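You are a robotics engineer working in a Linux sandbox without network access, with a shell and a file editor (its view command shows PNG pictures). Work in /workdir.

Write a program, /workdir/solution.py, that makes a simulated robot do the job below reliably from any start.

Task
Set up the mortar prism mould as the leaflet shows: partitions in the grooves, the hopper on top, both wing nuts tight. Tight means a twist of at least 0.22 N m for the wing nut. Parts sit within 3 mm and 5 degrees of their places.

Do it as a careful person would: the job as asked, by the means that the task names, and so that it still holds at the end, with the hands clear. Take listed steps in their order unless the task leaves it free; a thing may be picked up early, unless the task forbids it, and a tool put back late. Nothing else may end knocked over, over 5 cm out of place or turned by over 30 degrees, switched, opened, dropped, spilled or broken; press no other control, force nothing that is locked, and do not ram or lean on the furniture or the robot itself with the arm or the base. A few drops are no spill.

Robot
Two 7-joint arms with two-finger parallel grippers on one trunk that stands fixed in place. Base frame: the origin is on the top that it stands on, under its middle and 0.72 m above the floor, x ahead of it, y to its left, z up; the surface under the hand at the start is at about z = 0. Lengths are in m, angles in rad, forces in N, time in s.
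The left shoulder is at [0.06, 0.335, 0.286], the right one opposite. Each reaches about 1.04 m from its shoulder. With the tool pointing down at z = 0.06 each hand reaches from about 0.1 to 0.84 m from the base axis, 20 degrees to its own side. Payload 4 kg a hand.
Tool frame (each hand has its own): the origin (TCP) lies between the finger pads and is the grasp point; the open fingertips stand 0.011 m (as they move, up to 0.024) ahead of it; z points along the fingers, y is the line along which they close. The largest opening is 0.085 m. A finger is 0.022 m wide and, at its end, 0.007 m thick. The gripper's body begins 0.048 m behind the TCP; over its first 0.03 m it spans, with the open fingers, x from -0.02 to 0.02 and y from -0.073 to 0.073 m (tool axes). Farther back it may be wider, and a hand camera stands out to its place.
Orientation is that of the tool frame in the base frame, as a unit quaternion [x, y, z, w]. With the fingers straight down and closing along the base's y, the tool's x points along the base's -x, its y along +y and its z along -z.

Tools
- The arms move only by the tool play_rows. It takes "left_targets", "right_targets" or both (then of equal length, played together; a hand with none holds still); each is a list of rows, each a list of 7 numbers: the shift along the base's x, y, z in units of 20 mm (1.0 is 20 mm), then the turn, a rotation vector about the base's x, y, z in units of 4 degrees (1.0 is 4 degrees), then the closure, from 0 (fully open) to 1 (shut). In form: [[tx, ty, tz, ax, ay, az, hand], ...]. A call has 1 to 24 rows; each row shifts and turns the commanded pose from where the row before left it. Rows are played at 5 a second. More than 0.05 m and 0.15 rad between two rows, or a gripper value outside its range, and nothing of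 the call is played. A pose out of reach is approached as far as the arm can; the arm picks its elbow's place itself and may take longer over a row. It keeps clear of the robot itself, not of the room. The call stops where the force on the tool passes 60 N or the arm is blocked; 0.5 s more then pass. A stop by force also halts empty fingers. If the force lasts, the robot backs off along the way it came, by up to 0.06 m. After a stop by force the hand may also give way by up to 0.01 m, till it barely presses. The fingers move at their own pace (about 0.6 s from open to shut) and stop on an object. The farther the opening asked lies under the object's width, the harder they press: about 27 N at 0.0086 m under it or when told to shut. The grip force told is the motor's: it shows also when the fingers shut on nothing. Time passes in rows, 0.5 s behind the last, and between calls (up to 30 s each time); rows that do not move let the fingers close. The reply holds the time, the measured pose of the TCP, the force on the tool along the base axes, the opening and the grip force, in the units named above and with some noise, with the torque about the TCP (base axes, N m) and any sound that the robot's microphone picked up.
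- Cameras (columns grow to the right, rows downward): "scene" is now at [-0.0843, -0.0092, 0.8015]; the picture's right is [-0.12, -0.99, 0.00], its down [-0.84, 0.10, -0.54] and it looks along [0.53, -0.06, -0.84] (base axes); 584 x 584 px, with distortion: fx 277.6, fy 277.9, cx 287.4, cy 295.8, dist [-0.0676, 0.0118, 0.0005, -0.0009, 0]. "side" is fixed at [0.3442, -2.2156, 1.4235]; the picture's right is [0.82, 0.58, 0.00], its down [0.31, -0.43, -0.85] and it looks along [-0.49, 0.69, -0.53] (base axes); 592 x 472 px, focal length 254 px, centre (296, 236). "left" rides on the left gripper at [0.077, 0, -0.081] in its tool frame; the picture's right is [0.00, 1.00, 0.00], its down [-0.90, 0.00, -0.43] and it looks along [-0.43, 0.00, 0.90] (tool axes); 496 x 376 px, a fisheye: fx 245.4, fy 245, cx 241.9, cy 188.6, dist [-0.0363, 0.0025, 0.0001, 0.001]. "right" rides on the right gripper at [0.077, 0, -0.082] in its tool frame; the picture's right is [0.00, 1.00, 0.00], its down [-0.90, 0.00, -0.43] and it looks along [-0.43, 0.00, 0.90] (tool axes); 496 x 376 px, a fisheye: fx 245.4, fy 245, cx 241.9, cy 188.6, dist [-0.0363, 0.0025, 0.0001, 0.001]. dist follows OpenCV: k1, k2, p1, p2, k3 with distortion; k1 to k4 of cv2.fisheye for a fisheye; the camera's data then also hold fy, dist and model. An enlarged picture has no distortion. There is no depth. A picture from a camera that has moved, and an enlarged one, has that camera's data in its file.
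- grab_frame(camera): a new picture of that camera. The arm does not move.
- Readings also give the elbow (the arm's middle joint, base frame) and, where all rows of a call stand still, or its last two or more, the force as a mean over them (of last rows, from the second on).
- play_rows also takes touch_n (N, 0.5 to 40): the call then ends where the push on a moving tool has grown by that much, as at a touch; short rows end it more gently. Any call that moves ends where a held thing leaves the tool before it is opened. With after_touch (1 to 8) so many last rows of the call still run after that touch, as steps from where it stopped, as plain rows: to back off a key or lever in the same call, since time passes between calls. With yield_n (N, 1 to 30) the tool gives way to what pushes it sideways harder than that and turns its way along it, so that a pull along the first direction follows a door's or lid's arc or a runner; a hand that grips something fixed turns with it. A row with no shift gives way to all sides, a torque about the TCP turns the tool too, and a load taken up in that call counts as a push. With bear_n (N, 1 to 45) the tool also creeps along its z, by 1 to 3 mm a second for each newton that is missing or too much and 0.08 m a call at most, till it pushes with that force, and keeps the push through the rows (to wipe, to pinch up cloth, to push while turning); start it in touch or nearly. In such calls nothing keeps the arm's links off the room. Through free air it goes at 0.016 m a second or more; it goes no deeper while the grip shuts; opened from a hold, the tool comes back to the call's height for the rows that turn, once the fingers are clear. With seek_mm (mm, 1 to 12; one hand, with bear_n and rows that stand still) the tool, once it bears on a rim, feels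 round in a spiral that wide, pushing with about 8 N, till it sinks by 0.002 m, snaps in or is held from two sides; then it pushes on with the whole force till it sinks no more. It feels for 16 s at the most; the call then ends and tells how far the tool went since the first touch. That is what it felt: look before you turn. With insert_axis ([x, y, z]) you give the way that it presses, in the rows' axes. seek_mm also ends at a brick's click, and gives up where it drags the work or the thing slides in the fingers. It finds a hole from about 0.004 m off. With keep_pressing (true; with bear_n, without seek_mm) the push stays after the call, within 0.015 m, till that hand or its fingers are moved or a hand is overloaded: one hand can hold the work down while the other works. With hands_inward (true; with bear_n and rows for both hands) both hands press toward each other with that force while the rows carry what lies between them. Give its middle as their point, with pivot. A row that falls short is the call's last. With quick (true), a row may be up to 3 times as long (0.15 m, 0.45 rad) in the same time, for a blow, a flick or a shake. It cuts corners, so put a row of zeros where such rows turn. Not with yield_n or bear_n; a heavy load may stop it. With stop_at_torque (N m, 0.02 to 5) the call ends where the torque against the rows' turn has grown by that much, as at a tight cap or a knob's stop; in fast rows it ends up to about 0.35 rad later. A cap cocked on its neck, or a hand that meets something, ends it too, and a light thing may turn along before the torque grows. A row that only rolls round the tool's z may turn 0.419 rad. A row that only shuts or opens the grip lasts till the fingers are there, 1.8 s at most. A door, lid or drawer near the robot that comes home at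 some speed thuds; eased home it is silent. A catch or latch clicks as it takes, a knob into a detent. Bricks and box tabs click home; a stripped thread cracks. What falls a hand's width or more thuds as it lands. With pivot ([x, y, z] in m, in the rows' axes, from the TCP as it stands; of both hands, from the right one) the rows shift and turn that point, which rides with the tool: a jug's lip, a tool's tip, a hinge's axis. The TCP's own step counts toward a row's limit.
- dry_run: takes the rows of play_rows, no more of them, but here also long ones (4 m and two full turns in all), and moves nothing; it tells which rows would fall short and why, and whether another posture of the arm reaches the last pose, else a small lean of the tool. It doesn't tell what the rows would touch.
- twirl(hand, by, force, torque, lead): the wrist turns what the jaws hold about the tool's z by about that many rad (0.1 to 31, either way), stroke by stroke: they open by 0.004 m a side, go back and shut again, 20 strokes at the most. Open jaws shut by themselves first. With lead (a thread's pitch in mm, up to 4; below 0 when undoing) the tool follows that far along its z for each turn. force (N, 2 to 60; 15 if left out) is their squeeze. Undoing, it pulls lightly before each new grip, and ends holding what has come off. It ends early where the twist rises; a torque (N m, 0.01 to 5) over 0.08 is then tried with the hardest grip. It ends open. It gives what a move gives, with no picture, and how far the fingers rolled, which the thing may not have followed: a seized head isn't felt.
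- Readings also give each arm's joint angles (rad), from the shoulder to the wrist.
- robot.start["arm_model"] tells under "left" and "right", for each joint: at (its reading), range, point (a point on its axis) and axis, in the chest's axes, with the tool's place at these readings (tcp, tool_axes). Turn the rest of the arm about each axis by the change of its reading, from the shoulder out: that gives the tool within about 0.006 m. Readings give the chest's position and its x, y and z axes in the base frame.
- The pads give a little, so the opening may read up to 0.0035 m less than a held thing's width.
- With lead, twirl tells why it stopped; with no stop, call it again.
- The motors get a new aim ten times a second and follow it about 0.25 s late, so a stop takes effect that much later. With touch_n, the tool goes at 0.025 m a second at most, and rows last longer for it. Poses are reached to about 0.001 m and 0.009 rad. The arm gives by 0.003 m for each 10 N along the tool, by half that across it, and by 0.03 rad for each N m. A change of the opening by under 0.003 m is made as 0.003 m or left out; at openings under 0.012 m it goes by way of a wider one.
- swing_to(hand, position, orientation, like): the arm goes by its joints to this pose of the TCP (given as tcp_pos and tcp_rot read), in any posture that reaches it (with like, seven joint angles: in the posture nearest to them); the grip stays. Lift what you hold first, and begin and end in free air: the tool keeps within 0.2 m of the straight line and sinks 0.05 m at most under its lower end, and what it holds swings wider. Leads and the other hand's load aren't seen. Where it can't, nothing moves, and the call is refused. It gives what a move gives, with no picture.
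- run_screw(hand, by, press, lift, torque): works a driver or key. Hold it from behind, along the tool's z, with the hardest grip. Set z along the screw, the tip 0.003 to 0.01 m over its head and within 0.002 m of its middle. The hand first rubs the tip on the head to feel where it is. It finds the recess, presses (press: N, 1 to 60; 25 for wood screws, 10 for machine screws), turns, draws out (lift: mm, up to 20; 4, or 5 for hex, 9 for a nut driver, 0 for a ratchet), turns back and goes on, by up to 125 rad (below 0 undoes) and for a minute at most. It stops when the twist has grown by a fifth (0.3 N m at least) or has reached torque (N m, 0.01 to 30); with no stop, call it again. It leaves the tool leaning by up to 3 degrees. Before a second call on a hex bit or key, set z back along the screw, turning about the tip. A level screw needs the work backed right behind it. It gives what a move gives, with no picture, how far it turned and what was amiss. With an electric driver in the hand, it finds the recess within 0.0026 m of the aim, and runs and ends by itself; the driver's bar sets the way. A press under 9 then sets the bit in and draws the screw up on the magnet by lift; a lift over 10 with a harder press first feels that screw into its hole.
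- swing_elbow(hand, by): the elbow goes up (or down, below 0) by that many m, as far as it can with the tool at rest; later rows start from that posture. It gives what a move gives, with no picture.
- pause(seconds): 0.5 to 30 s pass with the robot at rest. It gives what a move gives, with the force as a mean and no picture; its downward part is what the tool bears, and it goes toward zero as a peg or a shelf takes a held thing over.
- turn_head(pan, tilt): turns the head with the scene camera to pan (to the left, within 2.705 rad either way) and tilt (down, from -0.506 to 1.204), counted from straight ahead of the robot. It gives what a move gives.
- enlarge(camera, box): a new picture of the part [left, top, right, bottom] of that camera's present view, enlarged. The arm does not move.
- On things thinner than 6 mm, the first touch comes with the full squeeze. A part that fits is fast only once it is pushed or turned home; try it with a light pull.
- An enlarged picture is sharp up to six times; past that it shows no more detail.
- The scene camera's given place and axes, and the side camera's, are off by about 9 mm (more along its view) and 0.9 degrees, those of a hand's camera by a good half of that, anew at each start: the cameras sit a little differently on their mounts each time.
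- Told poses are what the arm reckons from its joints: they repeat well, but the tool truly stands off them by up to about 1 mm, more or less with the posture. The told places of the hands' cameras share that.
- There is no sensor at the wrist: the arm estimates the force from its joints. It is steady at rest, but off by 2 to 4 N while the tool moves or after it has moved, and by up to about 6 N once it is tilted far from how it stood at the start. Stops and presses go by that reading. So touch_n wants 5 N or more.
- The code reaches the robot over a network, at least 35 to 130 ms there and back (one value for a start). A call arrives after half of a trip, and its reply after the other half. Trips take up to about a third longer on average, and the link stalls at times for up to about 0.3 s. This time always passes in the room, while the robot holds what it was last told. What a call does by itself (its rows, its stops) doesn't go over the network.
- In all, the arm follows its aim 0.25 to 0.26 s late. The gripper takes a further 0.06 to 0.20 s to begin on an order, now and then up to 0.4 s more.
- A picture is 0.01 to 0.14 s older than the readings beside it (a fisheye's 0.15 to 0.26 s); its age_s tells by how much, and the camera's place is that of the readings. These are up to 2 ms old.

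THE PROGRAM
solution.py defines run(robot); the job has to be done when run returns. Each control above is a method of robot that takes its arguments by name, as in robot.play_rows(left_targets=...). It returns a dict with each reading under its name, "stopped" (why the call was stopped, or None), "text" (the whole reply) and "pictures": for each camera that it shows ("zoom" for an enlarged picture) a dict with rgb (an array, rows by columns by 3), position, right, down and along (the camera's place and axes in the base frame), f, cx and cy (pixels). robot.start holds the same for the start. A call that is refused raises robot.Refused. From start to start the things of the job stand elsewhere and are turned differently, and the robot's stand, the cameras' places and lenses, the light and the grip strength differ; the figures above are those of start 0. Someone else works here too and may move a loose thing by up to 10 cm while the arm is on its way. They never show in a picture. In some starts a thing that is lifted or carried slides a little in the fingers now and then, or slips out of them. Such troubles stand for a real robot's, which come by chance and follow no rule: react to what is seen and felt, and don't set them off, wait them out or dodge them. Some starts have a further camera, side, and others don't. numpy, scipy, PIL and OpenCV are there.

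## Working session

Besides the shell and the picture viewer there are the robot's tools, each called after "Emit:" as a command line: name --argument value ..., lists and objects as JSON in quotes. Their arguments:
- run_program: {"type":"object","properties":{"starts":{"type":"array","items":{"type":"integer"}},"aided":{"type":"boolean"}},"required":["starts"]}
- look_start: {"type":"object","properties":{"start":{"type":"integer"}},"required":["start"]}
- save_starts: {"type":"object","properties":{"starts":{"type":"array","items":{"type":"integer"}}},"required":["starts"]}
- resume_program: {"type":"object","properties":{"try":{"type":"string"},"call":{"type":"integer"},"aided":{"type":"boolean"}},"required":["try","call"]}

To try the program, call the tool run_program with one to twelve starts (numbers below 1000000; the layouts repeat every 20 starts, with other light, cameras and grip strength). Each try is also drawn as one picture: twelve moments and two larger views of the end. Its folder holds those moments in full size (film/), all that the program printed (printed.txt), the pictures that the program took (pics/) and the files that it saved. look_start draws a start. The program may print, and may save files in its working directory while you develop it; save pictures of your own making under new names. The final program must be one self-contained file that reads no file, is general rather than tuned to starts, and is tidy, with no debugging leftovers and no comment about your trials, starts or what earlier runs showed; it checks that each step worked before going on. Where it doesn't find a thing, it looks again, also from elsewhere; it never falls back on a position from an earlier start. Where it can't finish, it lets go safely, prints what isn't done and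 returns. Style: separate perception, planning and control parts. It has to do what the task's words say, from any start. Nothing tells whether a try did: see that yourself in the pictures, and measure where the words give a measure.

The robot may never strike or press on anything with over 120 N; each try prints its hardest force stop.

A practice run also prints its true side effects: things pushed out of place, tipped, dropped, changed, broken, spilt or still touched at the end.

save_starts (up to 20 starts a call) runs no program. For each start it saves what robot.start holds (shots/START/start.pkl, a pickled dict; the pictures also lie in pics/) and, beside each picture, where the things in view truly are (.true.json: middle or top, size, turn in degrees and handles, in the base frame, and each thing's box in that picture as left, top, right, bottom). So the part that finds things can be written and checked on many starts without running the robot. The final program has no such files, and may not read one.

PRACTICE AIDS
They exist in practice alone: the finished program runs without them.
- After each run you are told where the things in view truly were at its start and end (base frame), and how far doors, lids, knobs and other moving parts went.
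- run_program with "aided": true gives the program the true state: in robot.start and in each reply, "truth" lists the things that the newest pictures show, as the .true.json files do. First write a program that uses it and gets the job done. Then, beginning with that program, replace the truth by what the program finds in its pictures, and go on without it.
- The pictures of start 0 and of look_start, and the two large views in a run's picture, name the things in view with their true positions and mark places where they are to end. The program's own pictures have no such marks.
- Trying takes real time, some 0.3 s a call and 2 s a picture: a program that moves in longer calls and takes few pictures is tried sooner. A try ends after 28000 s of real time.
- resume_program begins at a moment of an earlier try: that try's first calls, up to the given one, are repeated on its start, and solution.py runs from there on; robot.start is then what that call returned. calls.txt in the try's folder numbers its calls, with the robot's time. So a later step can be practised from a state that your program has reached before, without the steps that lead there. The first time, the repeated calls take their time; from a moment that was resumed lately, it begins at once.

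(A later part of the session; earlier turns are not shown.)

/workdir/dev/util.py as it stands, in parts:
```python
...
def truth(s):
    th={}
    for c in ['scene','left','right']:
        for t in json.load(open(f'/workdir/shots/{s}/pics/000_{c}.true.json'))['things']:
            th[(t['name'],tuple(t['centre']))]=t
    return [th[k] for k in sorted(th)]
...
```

```bash
cd /workdir/dev && cat src/p_kin.py src/q_route.py src/t_control.py
```

```text
# ======================================================================
# Planning: the arms' kinematics, clearances and routes
# ======================================================================


class Kinematics:
    """One 7-joint arm, from the robot's own account of its joints."""

    def __init__(self, model, chest):
        self.at = np.array(model["at"])
        self.limits = np.array(model["range"])
        self.points = apply(chest, model["point"])
        self.axes = unit(np.array(model["axis"]) @ chest[:3, :3].T)
        tool = Rotation.from_matrix(np.array(model["tool_axes"]).T).as_matrix()
        self.tool = chest @ pose(model["tcp"], tool)
        upright, points, axes = (a[0] for a in self.forward(np.zeros((1, 7))))
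        self.signs = np.sign(axes[:, 1] + axes[:, 2])
        self.shoulder = np.array([points[0, 0], points[0, 1], points[1, 2]])
        self.upper = points[3, 2] - points[1, 2]
        self.fore = points[5, 2] - points[3, 2]
        self.hand = upright[2, 3] - points[5, 2]
        self.upright = upright[:3, :3]

    def forward(self, q):
        """Tool poses, joint points and joint axes for rows of joint angles."""
        n = len(q)
        R, t = np.tile(np.eye(3), (n, 1, 1)), np.zeros((n, 3))
        points, axes = np.empty((n, 7, 3)), np.empty((n, 7, 3))
        for j in range(7):
            points[:, j] = R @ self.points[j] + t
            axes[:, j] = R @ self.axes[j]
            K = np.cross(np.eye(3), self.axes[j])
            angle = (q[:, j] - self.at[j])[:, None, None]
            R = R @ (np.eye(3) + np.sin(angle) * K + (1 - np.cos(angle)) * (K @ K))
            t = points[:, j] - R @ self.points[j]
        T = np.tile(np.eye(4), (n, 1, 1))
        T[:, :3, :3] = R @ self.tool[:3, :3]
        T[:, :3, 3] = R @ self.tool[:3, 3] + t
        return T, points, axes

    def settle(self, q, T, steps=4):
        """The least change of the joints q that brings the tool to T, and the error left."""
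        q = np.array(q, float)
        for step in range(steps + 1):
            now, points, axes = self.forward(q)
            spin = Rotation.from_matrix(T[..., :3, :3] @ now[:, :3, :3].transpose(0, 2, 1))
            error = np.hstack([T[..., :3, 3] - now[:, :3, 3], spin.as_rotvec()])
            if step == steps:
                return q, np.linalg.norm(error, axis=1)
            J = np.concatenate([np.cross(axes, now[:, None, :3, 3] - points), axes], axis=2)
            gram = J.transpose(0, 2, 1) @ J + 1e-4 * np.eye(6)
            q += (J @ np.linalg.solve(gram, error[..., None]))[..., 0]

    def margin(self, q):
        """How far the joints are from their nearest limit."""
        return np.minimum(q - self.limits[:, 0], self.limits[:, 1] - q).min(axis=-1)

    def postures(self, T, swivels):
        """Joint angles that reach T with the elbow swung that far from its highest place."""
        to_wrist = T[:3, 3] - self.hand * T[:3, 2] - self.shoulder
        reach = np.linalg.norm(to_wrist)
        bend = (reach ** 2 - self.upper ** 2 - self.fore ** 2) / (2 * self.upper * self.fore)
        if abs(bend) > 0.985:
            return np.empty((0, 7))
        way = to_wrist / reach
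        up = unit(Z - way[2] * way)
        along = (reach ** 2 + self.upper ** 2 - self.fore ** 2) / (2 * reach)
        out = np.cos(swivels)[:, None] * up + np.sin(swivels)[:, None] * np.cross(way, up)
        elbow = along * way + np.sqrt(self.upper ** 2 - along ** 2) * out
        upper, fore = unit(elbow), unit(to_wrist - elbow)
        hinge = unit(np.cross(upper, fore))
        first = np.stack([np.cross(hinge, upper), hinge, upper], axis=2)
        second = np.stack([np.cross(hinge, fore), hinge, fore], axis=2)
        last = second.transpose(0, 2, 1) @ T[:3, :3] @ self.upright.T

        def angles(R, side):
            return np.stack([np.arctan2(side * R[:, 1, 2], side * R[:, 0, 2]),
                             side * np.arccos(np.clip(R[:, 2, 2], -1, 1)),
                             np.arctan2(side * R[:, 2, 1], -side * R[:, 2, 0])], axis=1)

        elbows = np.full((len(swivels), 1), np.arccos(bend))
        q = np.vstack([np.hstack([angles(first, a), elbows, angles(last, b)])
                       for a in (1, -1) for b in (1, -1)]) * self.signs
        q = q[self.margin(q) > 0]
        if not len(q):
            return q
        q, error = self.settle(q, T, 3)
        return q[(error < 0.001) & (self.margin(q) > 0)]


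JOINT_MARGIN = 0.12
LINK_CLEARANCE = 0.015
TRAVEL_CLEARANCE = 0.012
TRUNK = box(-0.16, 0.05, -0.05, 0.05, 0, 0.9)


def least_gap(solids, centres, radii):
    """For each row of sphere centres, the least distance of its spheres to the solids."""
    middle = (centres.min(axis=1) + centres.max(axis=1)) / 2
    extent = (np.linalg.norm(centres - middle[:, None], axis=2) + radii).max(axis=1)
    near = solids.gaps(middle) < extent + 0.05
    least = np.full(len(centres), 0.05)
    for i in np.flatnonzero(near.any(axis=1)):
        rows = near[i]
        gaps = solids.only([i]).gaps(centres[rows].reshape(-1, 3)).reshape(rows.sum(), -1) - radii
        least[rows] = np.minimum(least[rows], gaps.min(axis=1))
    return least


def carried(body, poses):
    """The body's sphere centres at each of the poses."""
    poses = np.asarray(poses)
    return body.centres @ poses[:, :3, :3].transpose(0, 2, 1) + poses[:, None, :3, 3]


def body_gap(solids, body, poses):
    return least_gap(solids, carried(body, poses), body.radii)


def sphere_gap(centres, radii, others, other_radii):
    between = np.linalg.norm(centres[:, :, None] - others[..., None, :, :], axis=3)
    return (between - radii[:, None] - other_radii).min(axis=(1, 2))


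def link_spheres(kinematics, q):
    """Sphere centres along upper arm, forearm and wrist for rows of joint angles, and their radii."""
    tools, points, _ = kinematics.forward(q)
    shoulder, elbow, wrist, flange = points[:, 1], points[:, 3], points[:, 5], points[:, 6]
    chain = [shoulder + s * (elbow - shoulder) for s in np.linspace(0.3, 1, 7)]
    chain += [elbow + s * (wrist - elbow) for s in np.linspace(0.2, 1, 7)]
    chain += [wrist + s * (flange - wrist) for s in np.linspace(0.3, 0.95, 4)]
    radii = [0.052] * 5 + [0.06, 0.072, 0.058] + [0.05] * 5 + [0.058] + [0.048] * 4
    return np.stack(chain, axis=1), np.array(radii), tools


def straight(A, B, extra_turn=0.0, step=0.04, turn_step=0.13):
    """Tool poses from A to B; the roll about the tool's z is changed by extra_turn."""
    axis = np.cross(A[:3, 2], B[:3, 2])
    lean = unit(axis) * np.arctan2(np.linalg.norm(axis), A[:3, 2] @ B[:3, 2])
    rest = (Rotation.from_rotvec(lean).as_matrix() @ A[:3, :3]).T @ B[:3, :3]
    roll = np.arctan2(rest[1, 0], rest[0, 0]) + extra_turn
    if distance(A, B) < 1e-4 and np.linalg.norm(lean) < 1e-3:
        turn_step *= 2.5
    n = int(np.ceil(max(distance(A, B) / step, np.hypot(roll, np.linalg.norm(lean)) / turn_step, 1e-3)))
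    shares = np.arange(1, n + 1)[:, None] / n
    poses = np.tile(np.eye(4), (n, 1, 1))
    poses[:, :3, 3] = A[:3, 3] + shares * (B[:3, 3] - A[:3, 3])
    poses[:, :3, :3] = (Rotation.from_rotvec(shares * lean).as_matrix() @ A[:3, :3]
                        @ Rotation.from_rotvec(shares * roll * Z).as_matrix())
    return list(poses)


def through(poses, step=0.04):
    return [T for A, B in zip(poses, poses[1:]) for T in straight(A, B, step=step)]


class Route:
    """Tool poses to follow, with at most one swing by the joints between two stretches."""

    def __init__(self, before, swing=None, after=()):
        self.before, self.swing, self.after = list(before), swing, list(after)


class Router:
    """Finds postures and routes for one arm among fixed solids and the other arm."""

    def __init__(self, kinematics, solids, other_arm, body):
        self.kinematics, self.other_arm, self.body = kinematics, other_arm, body
        x, y, z = kinematics.shoulder
        self.inward = -np.sign(y)
        self.column = cylinder(x, y, 0.05, 0, z + 0.06)
        self.solids = solids + TRUNK + cylinder(x, -y, 0.052, 0, z + 0.06)

    def link_gap(self, q):
        """How far the arm's links are from everything, and the hand from the robot itself."""
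        centres, radii, tools = link_spheres(self.kinematics, q)
        hand = carried(Spheres(self.body.centres[::4], self.body.radii[::4]), tools), self.body.radii[::4]
        other = self.other_arm.centres, self.other_arm.radii
        return np.min([least_gap(self.solids, centres, radii),
                       least_gap(self.column, centres[:, 10:], radii[10:]) + 0.01,
                       sphere_gap(centres, radii, *other), sphere_gap(*hand, *other) + 0.008,
                       sphere_gap(*hand, centres[:, :7], radii[:7])], axis=0)

    def hand_gap(self, poses):
        return body_gap(self.solids + self.column, self.body, poses)

    def trace(self, q, poses):
        """The joint angles along tool poses, for each row of q, and whether the arm can follow."""
        trail, able = [], np.ones(len(q), bool)
        floor = np.minimum(JOINT_MARGIN, self.kinematics.margin(q) - 0.01)
        for T in poses:
            before = q
            q, error = self.kinematics.settle(q, T, 2)
            able &= (error < 0.002) & (self.kinematics.margin(q) > floor) & (np.abs(q - before).max(axis=1) < 0.45)
            trail.append(q)
            if not able.any():
                break
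        return np.stack(trail, axis=1), able

    def postures(self, T, then=()):
        """Clear postures at T from which the tool can go on through `then`, the best first."""
        q = self.kinematics.postures(T, np.linspace(-1.5, 1.5, 21))
        q = q[self.kinematics.margin(q) > JOINT_MARGIN + 0.04]
        if not len(q):
            return q
        trail, able = self.trace(q, [T] + through([T, *then]))
        q, trail = q[able], trail[able]
        if not len(q):
            return q
        ends = trail[:, [0, trail.shape[1] // 2, -1]]
        gap = self.link_gap(ends.reshape(-1, 7)).reshape(len(q), -1).min(axis=1)
        margin = self.kinematics.margin(trail).min(axis=1)
        elbow = self.kinematics.forward(q)[1][:, 3]
        cost = (-20 * gap - 2 * np.minimum(margin, 0.6) - 3 * elbow[:, 2] - self.inward * elbow[:, 1]
                + 0.8 * (q[:, 1] < 0) + 0.8 * (q[:, 5] < 0))
        order = np.argsort(cost)
        return q[order[gap[order] > LINK_CLEARANCE + 0.003]]

    def follows(self, q, poses, then=()):
        """The joint angles at the last pose, if the links stay clear all the way and through `then`."""
        trail, able = self.trace(q[None], poses + through([poses[-1], *then]))
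        if not able[0]:
            return None
        gaps = self.link_gap(np.vstack([q, trail[0]]))
        return trail[0, len(poses) - 1] if gaps.min() > min(LINK_CLEARANCE, gaps[0] - MM) else None

    def route(self, q, start, goal, then=()):
        """A clear route from the present pose to the goal, or None."""
        ends = self.hand_gap([start, goal])
        limits = np.minimum(ends - MM, TRAVEL_CLEARANCE)

        def clear(poses):
            away = np.linalg.norm(np.array(poses)[:, None, :3, 3] - [start[:3, 3], goal[:3, 3]], axis=2)
            return (self.hand_gap(poses) > np.minimum((limits + 0.05 * away).min(axis=1), TRAVEL_CLEARANCE)).all()

        def raised(T, height, x=None, y=None):
            position = [T[0, 3] if x is None else x, T[1, 3] if y is None else y, max(T[2, 3], height)]
            return pose(position, T[:3, :3])

        mid_y = self.kinematics.shoulder[1] + 0.2 * self.inward
        stations = [(start, goal)] + [(raised(start, h), raised(goal, h)) for h in (0.15, 0.2, 0.3)]
        stations += [(raised(start, h, x, y), raised(goal, h, x, y))
                     for h in (0.2, 0.3) for x, y in ((0.36, None), (0.38, mid_y), (0.45, mid_y))]

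        def legs(A, B):
            lift, drop = raised(start, A[2, 3]), raised(goal, B[2, 3])
            return through(distinct([start, lift, A]), 0.03), through(distinct([B, drop, goal]), 0.03)

        def distinct(poses):
            return poses[:1] + [B for A, B in zip(poses, poses[1:]) if distance(A, B) > MM]

        for A, B in stations:
            out, back = legs(A, B)
            roll = rotation_between(A, B) @ A[:3, 2]
            for extra in (0.0, -2 * np.pi * np.sign(roll)):
                poses = out + straight(A, B, extra) + back
                if clear(poses) and self.follows(q, poses, then) is not None:
                    return Route(poses)

        arrivals = self.postures(goal, then)
        for A, B in stations[2:] if len(arrivals) else ():
            out, back = legs(A, B)
            first = self.follows(q, out) if out else q
            if first is None or not clear(out + [B] + back):
                continue
            trail, able = self.trace(arrivals[:12], [goal] + back[::-1] + [B])
            lasts = trail[able, -1]
            for last in lasts[np.argsort(np.arange(len(lasts)) * 0.15 + np.abs(lasts - first).max(axis=1))]:
                swing = np.linspace(first, last, 30)
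                tools = self.kinematics.forward(swing)[0]
                stray = tools[:, :3, 3] - np.linspace(A[:3, 3], B[:3, 3], 30)
                gaps = self.link_gap(swing)
                if (np.linalg.norm(stray, axis=1).max() < 0.17 and tools[:, 2, 3].min() > min(A[2, 3], B[2, 3]) - 0.04
                        and gaps.min() > min(LINK_CLEARANCE, gaps[0] - MM) and clear(tools)
                        and self.follows(last, [B] + back, then) is not None):
                    return Route(out, (B, last), back)
        return None


# ======================================================================
# Control: one arm with its gripper and camera
# ======================================================================


class Setback(Exception):
    """A step did not go as planned."""


class Link:
    """The connection to the robot, with its newest readings."""

    def __init__(self, robot):
        self.robot, self.readings = robot, dict(robot.start)

    def call(self, name, **arguments):
        try:
            reply = getattr(self.robot, name)(**arguments)
        except self.robot.Refused as refusal:
            raise Setback(f"{name} was refused: {refusal}") from None
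        self.readings.update(reply)
        return reply


class Arm:
    def __init__(self, link, side):
        self.link, self.side = link, side
        start = link.robot.start
        chest = pose(start["chest position"], np.array(start["chest axes"]).T)
        self.kinematics = Kinematics(start["arm_model"][side], chest)
        self.mount = Mount()
        self.lens = View(start["pictures"][side], Mount())
        self.lens_in_tool = inverse(self.pose) @ self.lens.told
        self.aim = self.pose
        self.closure = 1 - min(self.opening / FULL_OPENING, 1)
        self.load = None

    def reading(self, name):
        return self.link.readings[f"{self.side}_{name}"]

    @property
    def pose(self):
        return pose(self.reading("tcp_pos"), Rotation.from_quat(self.reading("tcp_rot")).as_matrix())

    @property
    def joints(self):
        return np.array(self.reading("joint angles"))

    @property
    def opening(self):
        return float(np.clip(self.reading("opening"), 0, FULL_OPENING))

    @property
    def force(self):
        return np.array(self.reading("ft_force"))

    def rows_to(self, poses):
        rows, last = [], self.aim
        for T in poses:
            rows.append([*(T[:3, 3] - last[:3, 3]) / 0.02, *rotation_between(last, T) / (4 * DEG), self.closure])
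            last = T
        return [[float(v) for v in row] for row in rows]

    def play(self, poses, **options):
        """Lead the tool through the poses. Returns why it stopped early, if it did."""
        for first in range(0, len(poses), 24):
            part = poses[first:first + 24]
            reply = self.link.call("play_rows", **{f"{self.side}_targets": self.rows_to(part)}, **options)
            self.aim = part[-1]
            if reply["stopped"] or "bear_n" in options or "yield_n" in options:
                self.aim = self.pose
            if reply["stopped"]:
                return reply["stopped"]
        return None

    def set_opening(self, opening):
        self.closure = float(np.clip(1 - opening / FULL_OPENING, 0, 1))
        self.play([self.aim])

    def follow(self, route):
        stopped = self.play(route.before)
        if route.swing and not stopped:
            T, joints = route.swing
            stopped = self.link.call("swing_to", hand=self.side, position=T[:3, 3].tolist(), like=joints.tolist(),
                                     orientation=Rotation.from_matrix(T[:3, :3]).as_quat().tolist())["stopped"]
            self.aim = self.pose if stopped else T
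        stopped = stopped or self.play(route.after)
        if stopped:
            raise Setback(f"the {self.side} arm was stopped: {stopped}")

    def look(self, points, margin=8):
        """An enlarged picture of the points from the hand's camera."""
        pixels = self.lens.project(points, self.pose @ self.lens_in_tool @ self.mount.error)
        size = np.array([self.lens.width, self.lens.height])
        pixels = np.clip(pixels, 0, size)
        low, high = pixels.min(axis=0) - margin, pixels.max(axis=0) + margin
        half = np.clip((high - low).max() / 2, 42, 170)
        middle = np.clip((low + high) / 2, half, size - half)
        frame = [int(v) for v in (*(middle - half), *(middle + half))]
        picture = self.link.call("enlarge", camera=self.side, box=frame)["pictures"]["zoom"]
        return View(picture, self.mount, gripper_solids(self.opening).grown(1.5 * MM).at(self.pose))
```

```bash
cd /workdir/dev && cat dv.py util.py probe0.py probe2.py p2.py
```

```text
import glob,pickle,json,time
exec(''.join(open(f).read() for f in sorted(glob.glob('/workdir/dev/src/[a-y]_*.py'))))
from util import start,truth,save,grid
np.set_printoptions(precision=4,suppress=True,linewidth=170)
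def ortho(v,T,x0,x1,y0,y1,z=0,res=0.0005,gridstep=None):
    xs=np.arange(x0,x1,res); ys=np.arange(y1,y0,-res)
    P=np.stack(np.broadcast_arrays(xs[None,:],ys[:,None],z),-1)
    im=sample(v.rgb,v.project(apply(T,P))).copy()
    if gridstep:
        for x in np.arange(np.ceil(x0/gridstep),x1/gridstep)*gridstep:
            for y in np.arange(np.ceil(y0/gridstep),y1/gridstep)*gridstep:
                cv2.circle(im,(round((x-x0)/res),round((y1-y)/res)),1 if abs(x)>1e-6 and abs(y)>1e-6 else 2,(0,255,255),-1)
    return im
def draw(v,items,k=1,others=None):
    im=cv2.resize(v.rgb,None,fx=k,fy=k,interpolation=cv2.INTER_CUBIC)
    for sh,T in items:
        p,_,_=sh.edges(apply(inverse(T),v.eye)); p=apply(T,p)
        s=v.sees(p,sh.solids.grown(-0.3*MM).at(T)+(others or Solids()))
        for u in (v.project(p[s])+0.5)*k-0.5: cv2.circle(im,tuple(np.round(u*16).astype(int)),8,(0,255,255),-1,cv2.LINE_AA,4)
    return im
def six(T): return np.r_[T[:3,3]*1000,Rotation.from_matrix(T[:3,:3]).as_rotvec()/DEG].round(2)
import numpy as np, cv2, pickle, json
from scipy.spatial.transform import Rotation as Rot
def axes(p): return np.array([p['right'],p['down'],p['along']]).T
def project(p,X):
    x=(np.asarray(X,float)-p['position'])@axes(p)
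    m=p.get('model'); f=p['f']; fy=p.get('fy',f)
    if m=='fisheye':
        r=np.hypot(x[...,0],x[...,1]); th=np.arctan2(r,x[...,2]); k=p['dist']; t2=th*th
        s=th*(1+t2*(k[0]+t2*(k[1]+t2*(k[2]+t2*k[3]))))/np.maximum(r,1e-12)
        a,b=x[...,0]*s,x[...,1]*s
    else:
        a,b=x[...,0]/x[...,2],x[...,1]/x[...,2]
        if m=='radial':
            k1,k2,p1,p2,k3=p['dist']; r2=a*a+b*b; g=1+r2*(k1+r2*(k2+r2*k3))
            a,b=a*g+2*p1*a*b+p2*(r2+2*a*a), b*g+p1*(r2+2*b*b)+2*p2*a*b
    return np.stack([p['cx']+f*a,p['cy']+fy*b],-1)
def ortho(p,x0,x1,y0,y1,z=0,res=0.002):
    xs=np.arange(x1,x0,-res); ys=np.arange(y1,y0,-res)
    X=np.stack(np.broadcast_arrays(xs[:,None],ys[None,:],z),-1)
    uv=project(p,X).astype(np.float32)
    return cv2.remap(p['rgb'],uv[...,0],uv[...,1],cv2.INTER_LINEAR)
def start(s): return pickle.load(open(f'/workdir/shots/{s}/start.pkl','rb'))
def truth(s):
    th={}
    for c in ['scene','left','right']:
        for t in json.load(open(f'/workdir/shots/{s}/pics/000_{c}.true.json'))['things']:
            th[(t['name'],tuple(t['centre']))]=t
    return [th[k] for k in sorted(th)]
def save(name,rgb): cv2.imwrite('/workdir/pics/'+name,np.ascontiguousarray(rgb[...,::-1]))
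def grid(ims,n):
    ims=list(ims)
    while len(ims)%n: ims.append(ims[0]*0)
    return np.vstack([np.hstack(ims[i:i+n]) for i in range(0,len(ims),n)])
ARM={'left': {'at': [-0.00227, 0.10908, -0.30962, 1.67272, 0.03438, 1.36485, 2.82953], 'range': [[-3.05433, 3.05433], [-2.19911, 2.19911], [-3.05433, 3.05433], [0.03491, 2.53073], [-3.05433, 3.05433], [-2.04204, 2.04204], [-3.05433, 3.05433]], 'point': [[0.06, 0.33, -0.1283], [0.06, 0.3354, 0.0], [0.0829, 0.3418, 0.2092], [0.1039, 0.3358, 0.4185], [0.2961, 0.2669, 0.3761], [0.3947, 0.2349, 0.3545], [0.3947, 0.2348, 0.187]], 'axis': [[0.0, 0.0, -1.0], [-0.0022, 1.0, 0.0], [0.1089, 0.0002, 0.9941], [0.3008, 0.9531, -0.0332], [0.9315, -0.3011, -0.2043], [0.3077, 0.9515, 0.0004], [0.0003, 0.0004, -1.0]], 'slides': [False, False, False, False, False, False, False], 'tcp': [0.3947, 0.2348, 0.045], 'tool_axes': [[-1.0, 0.0007, -0.0003], [0.0007, 1.0, 0.0004], [0.0003, 0.0004, -1.0]]}, 'right': {'at': [0.11484, 0.35186, -0.55763, 1.38893, 0.18588, 1.45107, 2.47383], 'range': [[-3.05433, 3.05433], [-2.19911, 2.19911], [-3.05433, 3.05433], [0.03491, 2.53073], [-3.05433, 3.05433], [-2.04204, 2.04204], [-3.05433, 3.05433]], 'point': [[0.06, -0.33, -0.1283], [0.0606, -0.3353, 0.0], [0.1334, -0.3334, 0.1975], [0.2016, -0.3201, 0.3962], [0.3606, -0.1871, 0.3728], [0.4431, -0.1219, 0.3603], [0.4434, -0.1218, 0.1928]], 'axis': [[0.0, 0.0, 1.0], [-0.1145, 0.9934, 0.0], [-0.3424, -0.0395, -0.9387], [-0.5907, 0.786, 0.1824], [-0.7805, -0.6139, 0.1179], [-0.6183, 0.7859, -0.0012], [-0.002, -0.0001, 1.0]], 'slides': [False, False, False, False, False, False, False], 'tcp': [0.4437, -0.1218, 0.0508], 'tool_axes': [[-1.0, 0.0011, -0.002], [0.0011, 1.0, 0.0001], [0.002, 0.0001, -1.0]]}}
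MERR=np.array([[0.999994997978875, -0.0006587606191977338, -0.0030935500119311774, 0.003537266221056889], [0.0006515051164770453, 0.999997036407929, -0.0023457869558624607, 0.001654429841185469], [0.003095086155978441, 0.002343759758525702, 0.999992463587542, -0.002586583965965144], [0.0, 0.0, 0.0, 1.0]])
TB=np.array([[0.9999996255845949, 0.0008653500276198211, 1.1235702163234042e-08, 0.3333016806650946], [-0.0008653500276203865, 0.9999996255845937, 5.04173203319542e-08, -0.09262733621942643], [-1.1192069326872272e-08, -5.042702427011005e-08, 0.9999999999999987, -3.701461658830106e-09], [0.0, 0.0, 0.0, 1.0]])


import pickle, time
np.set_printoptions(precision=4,suppress=True,linewidth=170)
def down(x,y,z,yaw=0,pitch=0,roll=0): return flat_pose(x,y,z,yaw*DEG)@DOWN@turn(Y,pitch*DEG)@turn(X,roll*DEG)
def six(T): return np.r_[T[:3,3]*1000,Rotation.from_matrix(T[:3,:3]).as_rotvec()/DEG].round(2)
LOG=open('log.txt','w')
def say(*a): print(*a,file=LOG,flush=True)
class P:
    def __init__(s,robot):
        if 'arm_model' not in robot.start or 'right' not in robot.start['pictures']:
            robot.start['arm_model']=ARM; robot.start['pictures']={h:robot.grab_frame(camera=h)['pictures'][h] for h in ('left','right')}
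        s.link=Link(robot); s.arms={h:Arm(s.link,h) for h in ('left','right')}
        s.arms['right'].mount.error=MERR
        s.solids=BASE.solids.at(TB)+box(-1,2,-2,2,-1,0)+box(-1,2,.45,1,-1,2)+box(.74,2,-2,2,-1,2)+box(0,.02,-.21,.21,0,.3).at(flat_pose(.5435,-.04,0,3*DEG)@turn(Y,27*DEG))
    def router(s,a):
        o=[b for b in s.arms.values() if b is not a][0]
        c,r,t=link_spheres(o.kinematics,o.joints[None])
        return Router(a.kinematics,s.solids,Spheres(c[0],r)+gripper_spheres(o.opening).at(o.pose),gripper_spheres(a.opening))
    def rep(s,tag,a,T=None):
        N=a.pose; T=a.aim if T is None else T
        say(tag,N[:3,3],'err',np.round((N[:3,3]-T[:3,3])*1000,1),np.round(rotation_between(T,N)/DEG,2),'F',a.force,a.reading('moment'),'w',a.reading('opening'),a.reading('grasp_force'),'t',s.link.readings['time_s'],
          *[l for l in s.link.readings['text'].split('\n') if not l.startswith(('left','right','chest','head','time_s'))])
    def go(s,a,T,then=()):
        t=time.time(); r=s.router(a).route(a.joints,a.aim,T,then); t=time.time()-t
        if r is None: raise Setback('no route')
        pred=s.router(a).follows(a.joints,r.before) if r.swing is None else r.swing[1]
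        a.follow(r); s.rep(f'go n={len(r.before)} sw={r.swing is not None} cpu={t:.2f} dq={np.abs(pred-a.joints).max():.2f}',a,T)
    def move(s,a,T,step=0.03,**k): a.play(straight(a.aim,T,step=step),**k); s.rep('move',a,T)
    def still(s,a,n=2,**k): a.play([a.aim]*n,**k); s.rep('still',a)
    def jaw(s,a,w): a.set_opening(w); s.rep('jaw',a)
def corners(sh,T): return apply(T,sh.points)
def run(robot):
    s=P(robot); a=s.arms['right']
    def hand_pic():
        sc=View(robot.start['pictures']['scene'],Mount()); u=sc.project(apply(a.pose,(0,0,-0.08)))
        robot.enlarge(camera='scene',box=[int(u[0]-55),int(u[1]-55),int(u[0]+55),int(u[1]+55)]); say('handpic',a.pose.tolist())
    hand_pic()
    s.go(a,down(0.40,-0.15,0.25,90)); hand_pic()
    s.go(a,down(0.40,-0.15,0.25,90,80)); hand_pic()
    Th=flat_pose(.4728,-.3869,0,-13.74*DEG)
    G=Th@shift(0,0,0.028)@DOWN
    s.jaw(a,0.072); s.go(a,moved(G,(0,0,.05)),[G])
    s.still(a); s.still(a)
    for i in range(4): s.move(a,moved(a.aim,(0.0002,0,0)))
    for i in range(4): s.move(a,moved(a.aim,(-0.0002,0,0)))
    for i in range(3): s.move(a,moved(a.aim,(0,-0.0005,0))@turn(Z,0.2*DEG))
    s.move(a,moved(G,(0,0,.05))); s.still(a)
    s.move(a,G,touch_n=10); s.jaw(a,0.0); I=inverse(a.pose)@Th
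    s.move(a,moved(G,(0,0,.14))); s.still(a,3)
    P_=TB@shift(0,0,0.105)@turn(Z,-90*DEG)
    s.go(a,P_@inverse(I)); s.still(a)
    v=a.look(corners(SHAPES['hopper'],P_))
    f=fit_shape([v],SHAPES['hopper'],a.pose@I,[.002]*3+[.02]*3,0.002); say('inhand',six(inverse(a.pose@I)@f.pose),f.support,f.sigma*1000)
    b=fit_shape([v],BASE,TB,[.002,.002,.001,.002,.002,.01],0.002,SHAPES['hopper'].solids.at(f.pose)); say('base',six(inverse(TB)@b.pose),b.support,b.sigma*1000)
    s.move(a,moved(P_@inverse(I),(0,0,-0.06)),touch_n=8); s.still(a)
    s.jaw(a,0.07); s.move(a,moved(a.pose,(0,0,.08)))
    Ts=flat_pose(.4566,-.1113,.013,-90*DEG); G=Ts@shift(0,0,0.015)@DOWN
    s.jaw(a,0.045); s.go(a,moved(G,(0,0,.04)),[G])
    s.move(a,G,touch_n=10); s.jaw(a,0.0); I=inverse(a.pose)@Ts
    s.move(a,moved(G,(0,0,.12)))
    P_=TB@shift(0,-STUD_Y,STUD_TOP+0.013+0.01)@turn(Z,-90*DEG)
    s.go(a,P_@inverse(I)); s.still(a)
    v=a.look(np.vstack([corners(SHAPES['sleeve'],P_),corners(SHAPES['sleeve'],moved(P_,(0,0,-.04)))]))
    f=fit_shape([v],SHAPES['sleeve'],a.pose@I,[.002]*3+[.02]*3,0.002); say('inhand',six(inverse(a.pose@I)@f.pose),f.support,f.sigma*1000)
    s.move(a,moved(P_@inverse(I),(0,0,-0.052)),touch_n=8); s.still(a)
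    s.jaw(a,0.04); s.move(a,moved(a.pose,(0,0,.08)))
    # nut: its wings point to +y
    Tn=flat_pose(.477,-.035,.009,162*DEG)@turn(X,90*DEG)@shift(0,0,-.0125)
    s.jaw(a,0.06); s.go(a,down(0.45,-0.06,0.07,72)); s.still(a)
    v=a.look(corners(SHAPES['wing nut'],Tn)); f=fit_shape([v],SHAPES['wing nut'],Tn,[.002,1e-5,.002,1e-5,.03,1e-5],0.002); say('nut',six(inverse(Tn)@f.pose),f.support); Tn=f.pose
    say(Tn.tolist())
```

```bash
cd /workdir && cut -c1-230 runs/006_start0/log.txt | head -60; cat runs/006_start0/calls.txt | cut -c1-120 | head -70; python3 - <<'E'
import sys; sys.path.insert(0,'dev')
from util import *
for t in truth(0): print({k:v for k,v in t.items() if k not in('box',)})
E
```

```text
handpic [[-0.9999960000080003, 0.0019999960000080005, 0.0019999960000080005, 0.4438], [0.0019999960000080005, 0.9999980000040002, -1.999996000008001e-06, -0.1218], [-0.0019999960000080005, 1.999996000008001e-06, -0.999998000004000
go n=13 sw=False cpu=0.02 dq=0.01 [ 0.3994 -0.1498  0.25  ] err [-0.6  0.2  0. ] [ 0.    0.16 -0.08] F [0.6 0.  0.2] [-0.06, 0.11, 0.02] w 0.0852 0.0 t 3.4
handpic [[0.0014134240322040137, 0.9999950055687912, -0.002826848064408186, 0.3994], [0.9999990011137585, -0.0014134240322040137, 1.9977724836806477e-06, -0.1498], [-1.9977724836806477e-06, -0.002826848064408186, -0.99999600445503
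go n=11 sw=False cpu=0.01 dq=0.17 [ 0.3999 -0.1505  0.2497] err [-0.1 -0.5 -0.3] [ 0.02 -0.36 -0.2 ] F [-4.   0.7  0.8] [-0.15, 0.03, -0.43] w 0.0852 0.0 t 6.5
handpic [[-0.005630263365873134, 0.9999739895437965, 0.004507812140480516, 0.3999], [0.17338570105182272, -0.0034633922836980746, 0.9848479088593614, -0.1505], [0.9848379048377447, 0.006326543270394724, -0.17336169139994267, 0.249
jaw [ 0.3997 -0.1504  0.2496] err [-0.3 -0.4 -0.4] [-0.1  -0.35 -0.08] F [-4.   0.7  0.8] [-0.16, 0.02, -0.42] w 0.072 0.0 t 7.7
go n=18 sw=False cpu=0.03 dq=0.01 [ 0.4717 -0.3874  0.0772] err [-1.1 -0.5 -0.8] [ 0.1  -0.13 -0.04] F [-0.5  0.  -0.7] [0.03, -0.06, 0.02] w 0.072 0.1 t 12.0
still [ 0.4718 -0.3876  0.0771] err [-1.  -0.7 -0.9] [-0.01 -0.11 -0.04] F [ 0.   0.4 -0.9] [-0.02, -0.02, 0.0] w 0.072 0.0 t 13.0
still [ 0.4719 -0.3876  0.0772] err [-0.9 -0.7 -0.8] [-0.01 -0.11 -0.04] F [ 0.1  0.3 -0.9] [-0.02, 0.0, -0.01] w 0.072 0.1 t 14.0
move [ 0.4717 -0.3878  0.0763] err [-1.3 -0.9 -1.7] [-0.01 -0.11 -0.04] F [-0.1  0.4 -1. ] [0.0, 0.0, 0.03] w 0.072 0.0 t 14.8
move [ 0.4718 -0.3878  0.0764] err [-1.4 -0.9 -1.6] [-0.01 -0.11 -0.04] F [-0.1  0.5 -1. ] [0.02, -0.02, 0.05] w 0.072 0.1 t 15.7
move [ 0.4718 -0.3878  0.0764] err [-1.6 -0.9 -1.6] [-0.01 -0.11 -0.04] F [ 0.   0.5 -1.1] [0.0, 0.02, 0.03] w 0.072 0.0 t 16.5
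move [ 0.4718 -0.3878  0.0764] err [-1.8 -0.9 -1.6] [-0.01 -0.11 -0.04] F [ 0.   0.6 -1. ] [-0.01, 0.01, 0.04] w 0.072 0.1 t 17.3
move [ 0.4718 -0.3878  0.0764] err [-1.6 -0.9 -1.6] [-0.01 -0.11 -0.04] F [ 0.   0.5 -1.1] [0.01, 0.01, 0.03] w 0.072 0.1 t 18.1
move [ 0.4718 -0.3878  0.0764] err [-1.4 -0.9 -1.6] [-0.01 -0.11 -0.04] F [ 0.   0.5 -1. ] [0.0, 0.02, 0.04] w 0.072 0.0 t 18.9
move [ 0.4718 -0.3878  0.0764] err [-1.2 -0.9 -1.6] [-0.01 -0.11 -0.04] F [ 0.   0.5 -1. ] [0.01, 0.01, 0.03] w 0.072 0.0 t 19.7
move [ 0.4718 -0.3878  0.0764] err [-1.  -0.9 -1.6] [-0.01 -0.11 -0.04] F [ 0.   0.5 -1. ] [-0.01, 0.01, 0.06] w 0.072 0.1 t 20.6
move [ 0.4718 -0.3889  0.0763] err [-1.  -1.5 -1.7] [-0.01 -0.11  0.16] F [ 0.  1. -1.] [-0.08, -0.07, -0.04] w 0.072 0.1 t 21.4
move [ 0.4718 -0.3888  0.0763] err [-1.  -0.9 -1.7] [-0.01 -0.11  0.36] F [ 0.1  1.  -0.9] [-0.07, -0.04, -0.04] w 0.072 0.0 t 22.2
move [ 0.4717 -0.39    0.0763] err [-1.1 -1.6 -1.7] [-0.01 -0.11  0.09] F [ 0.4  1.4 -0.8] [-0.23, -0.01, -0.04] w 0.072 0.0 t 23.0
move [ 0.4719 -0.3886  0.0762] err [-0.9 -1.7 -1.8] [-0.01 -0.11 -0.04] F [ 0.4  1.  -1. ] [-0.21, 0.05, 0.1] w 0.072 0.1 t 23.8
still [ 0.4719 -0.3887  0.0762] err [-0.9 -1.8 -1.8] [-0.01 -0.11 -0.04] F [ 0.3  1.  -1.1] [-0.21, 0.03, 0.11] w 0.072 0.0 t 24.8
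move [ 0.4714 -0.3878  0.0267] err [-1.4 -0.9 -1.3] [-0.01 -0.11 -0.04] F [ 1.4 -0.3  0.3] [0.28, 0.18, 0.16] w 0.072 0.1 t 27.5
jaw [ 0.4713 -0.3887  0.0269] err [-1.5 -1.8 -1.1] [ 0.21 -0.14  0.07] F [ 0.2 -0.8 -0.4] [0.62, 0.01, 0.0] w 0.056 26.8 t 29.2
move [ 0.4708 -0.3878  0.167 ] err [-2.  -0.9 -1. ] [ 0.1  -0.13  0.07] F [ 0.7  0.3 -4.4] [-0.02, -0.03, 0.12] w 0.056 26.5 t 30.9
still [ 0.471  -0.3879  0.1668] err [-1.8 -1.  -1.2] [ 0.1  -0.13  0.07] F [ 0.5  0.4 -4.4] [0.0, -0.04, 0.11] w 0.056 26.5 t 32.2
go n=11 sw=False cpu=0.02 dq=0.01 [ 0.3292 -0.0933  0.1304] err [-2.  -1.7 -1.5] [0.09 0.08 0.14] F [ 1.  -0.5 -5. ] [0.16, -0.02, 0.05] w 0.056 26.9 t 35.0
still [ 0.3295 -0.0936  0.1303] err [-1.7 -2.  -1.6] [0.33 0.16 0.3 ] F [ 1.   0.1 -5.3] [-0.03, 0.06, 0.1] w 0.056 27.0 t 36.0
inhand [ 0.11 -1.89 -3.79  0.22  0.02  0.05] 0.9200220554187938 [0.0809 0.0749 0.1052 2.4189 1.4251 0.9648]
base [-0.35  0.52  0.64  0.05  0.    0.04] 0.9842245542468169 [0.2344 0.2312 0.3785 1.821  1.896  1.5936]
move [ 0.329  -0.0929  0.1254] err [-2.2 -1.3 53.5] [0.33 0.16 0.3 ] F [ 0.2  0.4 -4.4] [0.08, 0.1, 0.11] w 0.056 26.6 t 37.5 stopped in row 1 (right hand): the force on the tool changed by as much as was asked; the commanded pose
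still [ 0.3291 -0.093   0.1254] err [ 0.1 -0.1  0. ] [0. 0. 0.] F [ 0.2  0.5 -3.7] [-0.27, -0.08, 0.08] w 0.056 26.6 t 38.5
jaw [ 0.3303 -0.0929  0.1258] err [1.3 0.  0.4] [-0.49 -0.   -0.  ] F [-0.2  1.1  0.3] [-0.08, -0.17, -0.05] w 0.0708 0.2 t 39.5
move [ 0.3306 -0.093   0.2062] err [ 0.3 -0.1  0.4] [-0.16 -0.16  0.  ] F [ 0.2  0.6 -0.7] [-0.21, -0.14, 0.0] w 0.0708 0.0 t 40.7
jaw [ 0.3306 -0.0931  0.2058] err [ 0.3 -0.2  0. ] [-0.24 -0.08 -0.  ] F [ 0.3  0.9 -0.5] [-0.21, -0.08, 0.01] w 0.0448 0.1 t 42.0
go n=5 sw=False cpu=0.01 dq=0.02 [ 0.458  -0.1123  0.0672] err [ 1.4 -1.  -0.8] [-0.4  -0.24 -0.08] F [-0.1  0.4 -1.2] [-0.14, -0.08, 0.07] w 0.0448 0.0 t 43.8
move [ 0.4565 -0.1117  0.0446] err [-0.1 -0.4 16.6] [-0.41 -0.08 -0.16] F [ 0.1  1.1 -0.8] [-0.29, 0.03, 0.13] w 0.0444 0.1 t 45.8 stopped in row 2 (right hand): the force on the tool changed by as much as was asked; the commanded
jaw [ 0.4533 -0.1123  0.046 ] err [-3.2 -0.6  1.4] [-0.16  0.65 -0.49] F [-7.6 -0.6  5.3] [-0.19, 0.25, -0.37] w 0.0316 27.0 t 51.4
move [ 0.4572 -0.1115  0.1471] err [ 0.6 -0.2 -0.9] [-0.08 -0.89 -0.16] F [ 0.   0.8 -6.4] [-0.09, -0.46, -0.03] w 0.0272 27.2 t 52.8
go n=5 sw=False cpu=0.01 dq=0.03 [ 0.3298 -0.2218  0.1502] err [-0.1 -0.2 -0.8] [ 0.48 -0.81  0.05] F [ 0.4  0.6 -5.4] [-0.1, -0.26, 0.02] w 0.0272 27.2 t 54.4
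still [ 0.3307 -0.2213  0.1497] err [ 0.8  0.3 -1.3] [ 0.4  -0.89  0.21] F [ 0.2  0.4 -5.8] [-0.05, -0.26, 0.03] w 0.0272 26.7 t 55.4
inhand [ 2.43  0.01 -0.18  1.19 -0.48 -0.  ] 0.9387058103839828 [ 0.35    0.0761  0.5655  6.6596  8.3073 19.9991]
move [ 0.3311 -0.2223  0.138 ] err [ 1.2 -0.7 39. ] [ 0.4  -0.89  0.21] F [ 0.1  0.3 -5.3] [0.05, -0.3, 0.05] w 0.0272 26.7 t 57.1 stopped in row 1 (right hand): the force on the tool changed by as much as was asked; the commanded
still [ 0.3312 -0.2221  0.1386] err [0.1 0.2 0.6] [0. 0. 0.] F [ 0.2  0.3 -5.5] [0.03, -0.3, 0.05] w 0.0272 27.0 t 58.1
jaw [ 0.3313 -0.2221  0.1383] err [0.2 0.2 0.3] [-0.   -0.16  0.  ] F [-0.3  1.1 -0.2] [-0.14, 0.01, 0.02] w 0.0408 0.1 t 59.8
move [ 0.3313 -0.2219  0.2208] err [0.  0.2 2.5] [-0.08  0.89 -0.  ] F [ 0.1  0.7 -1.7] [-0.06, 0.16, -0.17] w 0.0408 0.1 t 61.0
jaw [ 0.3314 -0.222   0.2205] err [0.1 0.1 2.2] [-0.08  0.89 -0.  ] F [ 0.1  0.5 -1.4] [-0.02, 0.16, -0.16] w 0.0608 0.0 t 62.3
go n=22 sw=False cpu=0.03 dq=0.02 [ 0.45   -0.0585  0.0728] err [0.  1.5 2.8] [-0.13 -0.8   0.02] F [ 0.6  0.5 -0.6] [0.07, 0.12, 0.1] w 0.0608 0.0 t 67.3
still [ 0.4496 -0.0587  0.073 ] err [-0.4  1.3  3. ] [-0.06 -0.89 -0.23] F [ 0.6  0.3 -0.5] [0.07, 0.17, 0.14] w 0.0608 0.1 t 68.4
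nut [ 0.68  0.   -0.6   0.   -0.77  0.  ] 0.2200313579827976
[[-0.9467976979310786, 2.63952839006791e-10, 0.3218293323990382, 0.4723043375235643], [0.32182933239903816, 9.159077805684072e-11, 0.9467976979310786, -0.04725080558460531], [2.204333413780607e-10, 1.0000000000000002, -1.716657037
1 0.1 s enlarge
2 3.4 s play_rows
3 3.5 s enlarge
4 6.5 s play_rows
5 6.6 s enlarge
6 7.7 s play_rows
7 12.0 s play_rows
8 13.0 s play_rows
9 14.0 s play_rows
10 14.8 s play_rows
11 15.7 s play_rows
12 16.5 s play_rows
13 17.3 s play_rows
14 18.1 s play_rows
15 18.9 s play_rows
16 19.7 s play_rows
17 20.6 s play_rows
18 21.4 s play_rows
19 22.2 s play_rows
20 23.0 s play_rows
21 23.8 s play_rows
22 24.8 s play_rows
23 27.5 s play_rows
24 29.2 s play_rows
25 30.9 s play_rows
26 32.2 s play_rows
27 35.0 s play_rows
28 36.0 s play_rows
29 36.2 s enlarge
30 37.5 s play_rows
31 38.5 s play_rows
32 39.5 s play_rows
33 40.7 s play_rows
34 42.0 s play_rows
35 43.8 s play_rows
36 45.8 s play_rows
37 51.4 s play_rows
38 52.8 s play_rows
39 54.4 s play_rows
40 55.4 s play_rows
41 55.6 s enlarge
42 57.1 s play_rows
43 58.1 s play_rows
44 59.8 s play_rows
45 61.0 s play_rows
46 62.3 s play_rows
47 67.3 s play_rows
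48 68.4 s play_rows
49 68.5 s enlarge
{'name': 'clamp sleeve', 'centre': [0.455, -0.232, 0.013], 'size': [0.022, 0.022, 0.026], 'yaw': 68.0, 'tilt': 0, 'foot_top_z': [0.0, 0.026]}
{'name': 'clamp sleeve', 'centre': [0.456, -0.111, 0.013], 'size': [0.022, 0.022, 0.026], 'yaw': 67.0, 'tilt': 0, 'foot_top_z': [0.0, 0.026]}
{'name': 'filling hopper', 'centre': [0.473, -0.386, 0.014], 'size': [0.284, 0.152, 0.028], 'yaw': -14.0, 'tilt': 0, 'foot_top_z': [0.0, 0.028]}
{'name': 'grooved end plate', 'centre': [0.338, 0.098, 0.025], 'size': [0.014, 0.18, 0.04], 'yaw': -90.0, 'tilt': 0, 'foot_top_z': [0.005, 0.045]}
{'name': 'grooved end plate', 'centre': [0.404, 0.274, 0.026], 'size': [0.014, 0.18, 0.04], 'yaw': 91.0, 'tilt': 0, 'foot_top_z': [0.006, 0.046]}
{'name': 'leaflet', 'centre': [0.64, -0.04, 0.133], 'size': [0.42, 0.193, 0.265], 'yaw': -87.0, 'tilt': 0, 'foot_top_z': [0.0, 0.265]}
{'name': 'partition plate', 'centre': [0.338, 0.186, 0.025], 'size': [0.166, 0.01, 0.04], 'yaw': 0.0, 'tilt': 0, 'foot_top_z': [0.005, 0.045]}
{'name': 'partition plate', 'centre': [0.338, 0.23, 0.025], 'size': [0.166, 0.01, 0.04], 'yaw': 0.0, 'tilt': 0, 'foot_top_z': [0.005, 0.045]}
{'name': 'partition plate', 'centre': [0.338, 0.318, 0.025], 'size': [0.166, 0.01, 0.04], 'yaw': 0.0, 'tilt': 0, 'foot_top_z': [0.005, 0.045]}
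{'name': 'partition plate', 'centre': [0.421, 0.373, 0.02], 'size': [0.166, 0.01, 0.04], 'yaw': -10.0, 'tilt': 0, 'foot_top_z': [0.0, 0.04]}
{'name': 'wing nut', 'centre': [0.477, -0.035, 0.009], 'size': [0.042, 0.018, 0.025], 'yaw': 162.0, 'tilt': 90, 'foot_top_z': [0.0, 0.018]}
{'name': 'wing nut', 'centre': [0.502, -0.119, 0.009], 'size': [0.042, 0.018, 0.025], 'yaw': 96.0, 'tilt': 90, 'foot_top_z': [0.0, 0.018]}
```

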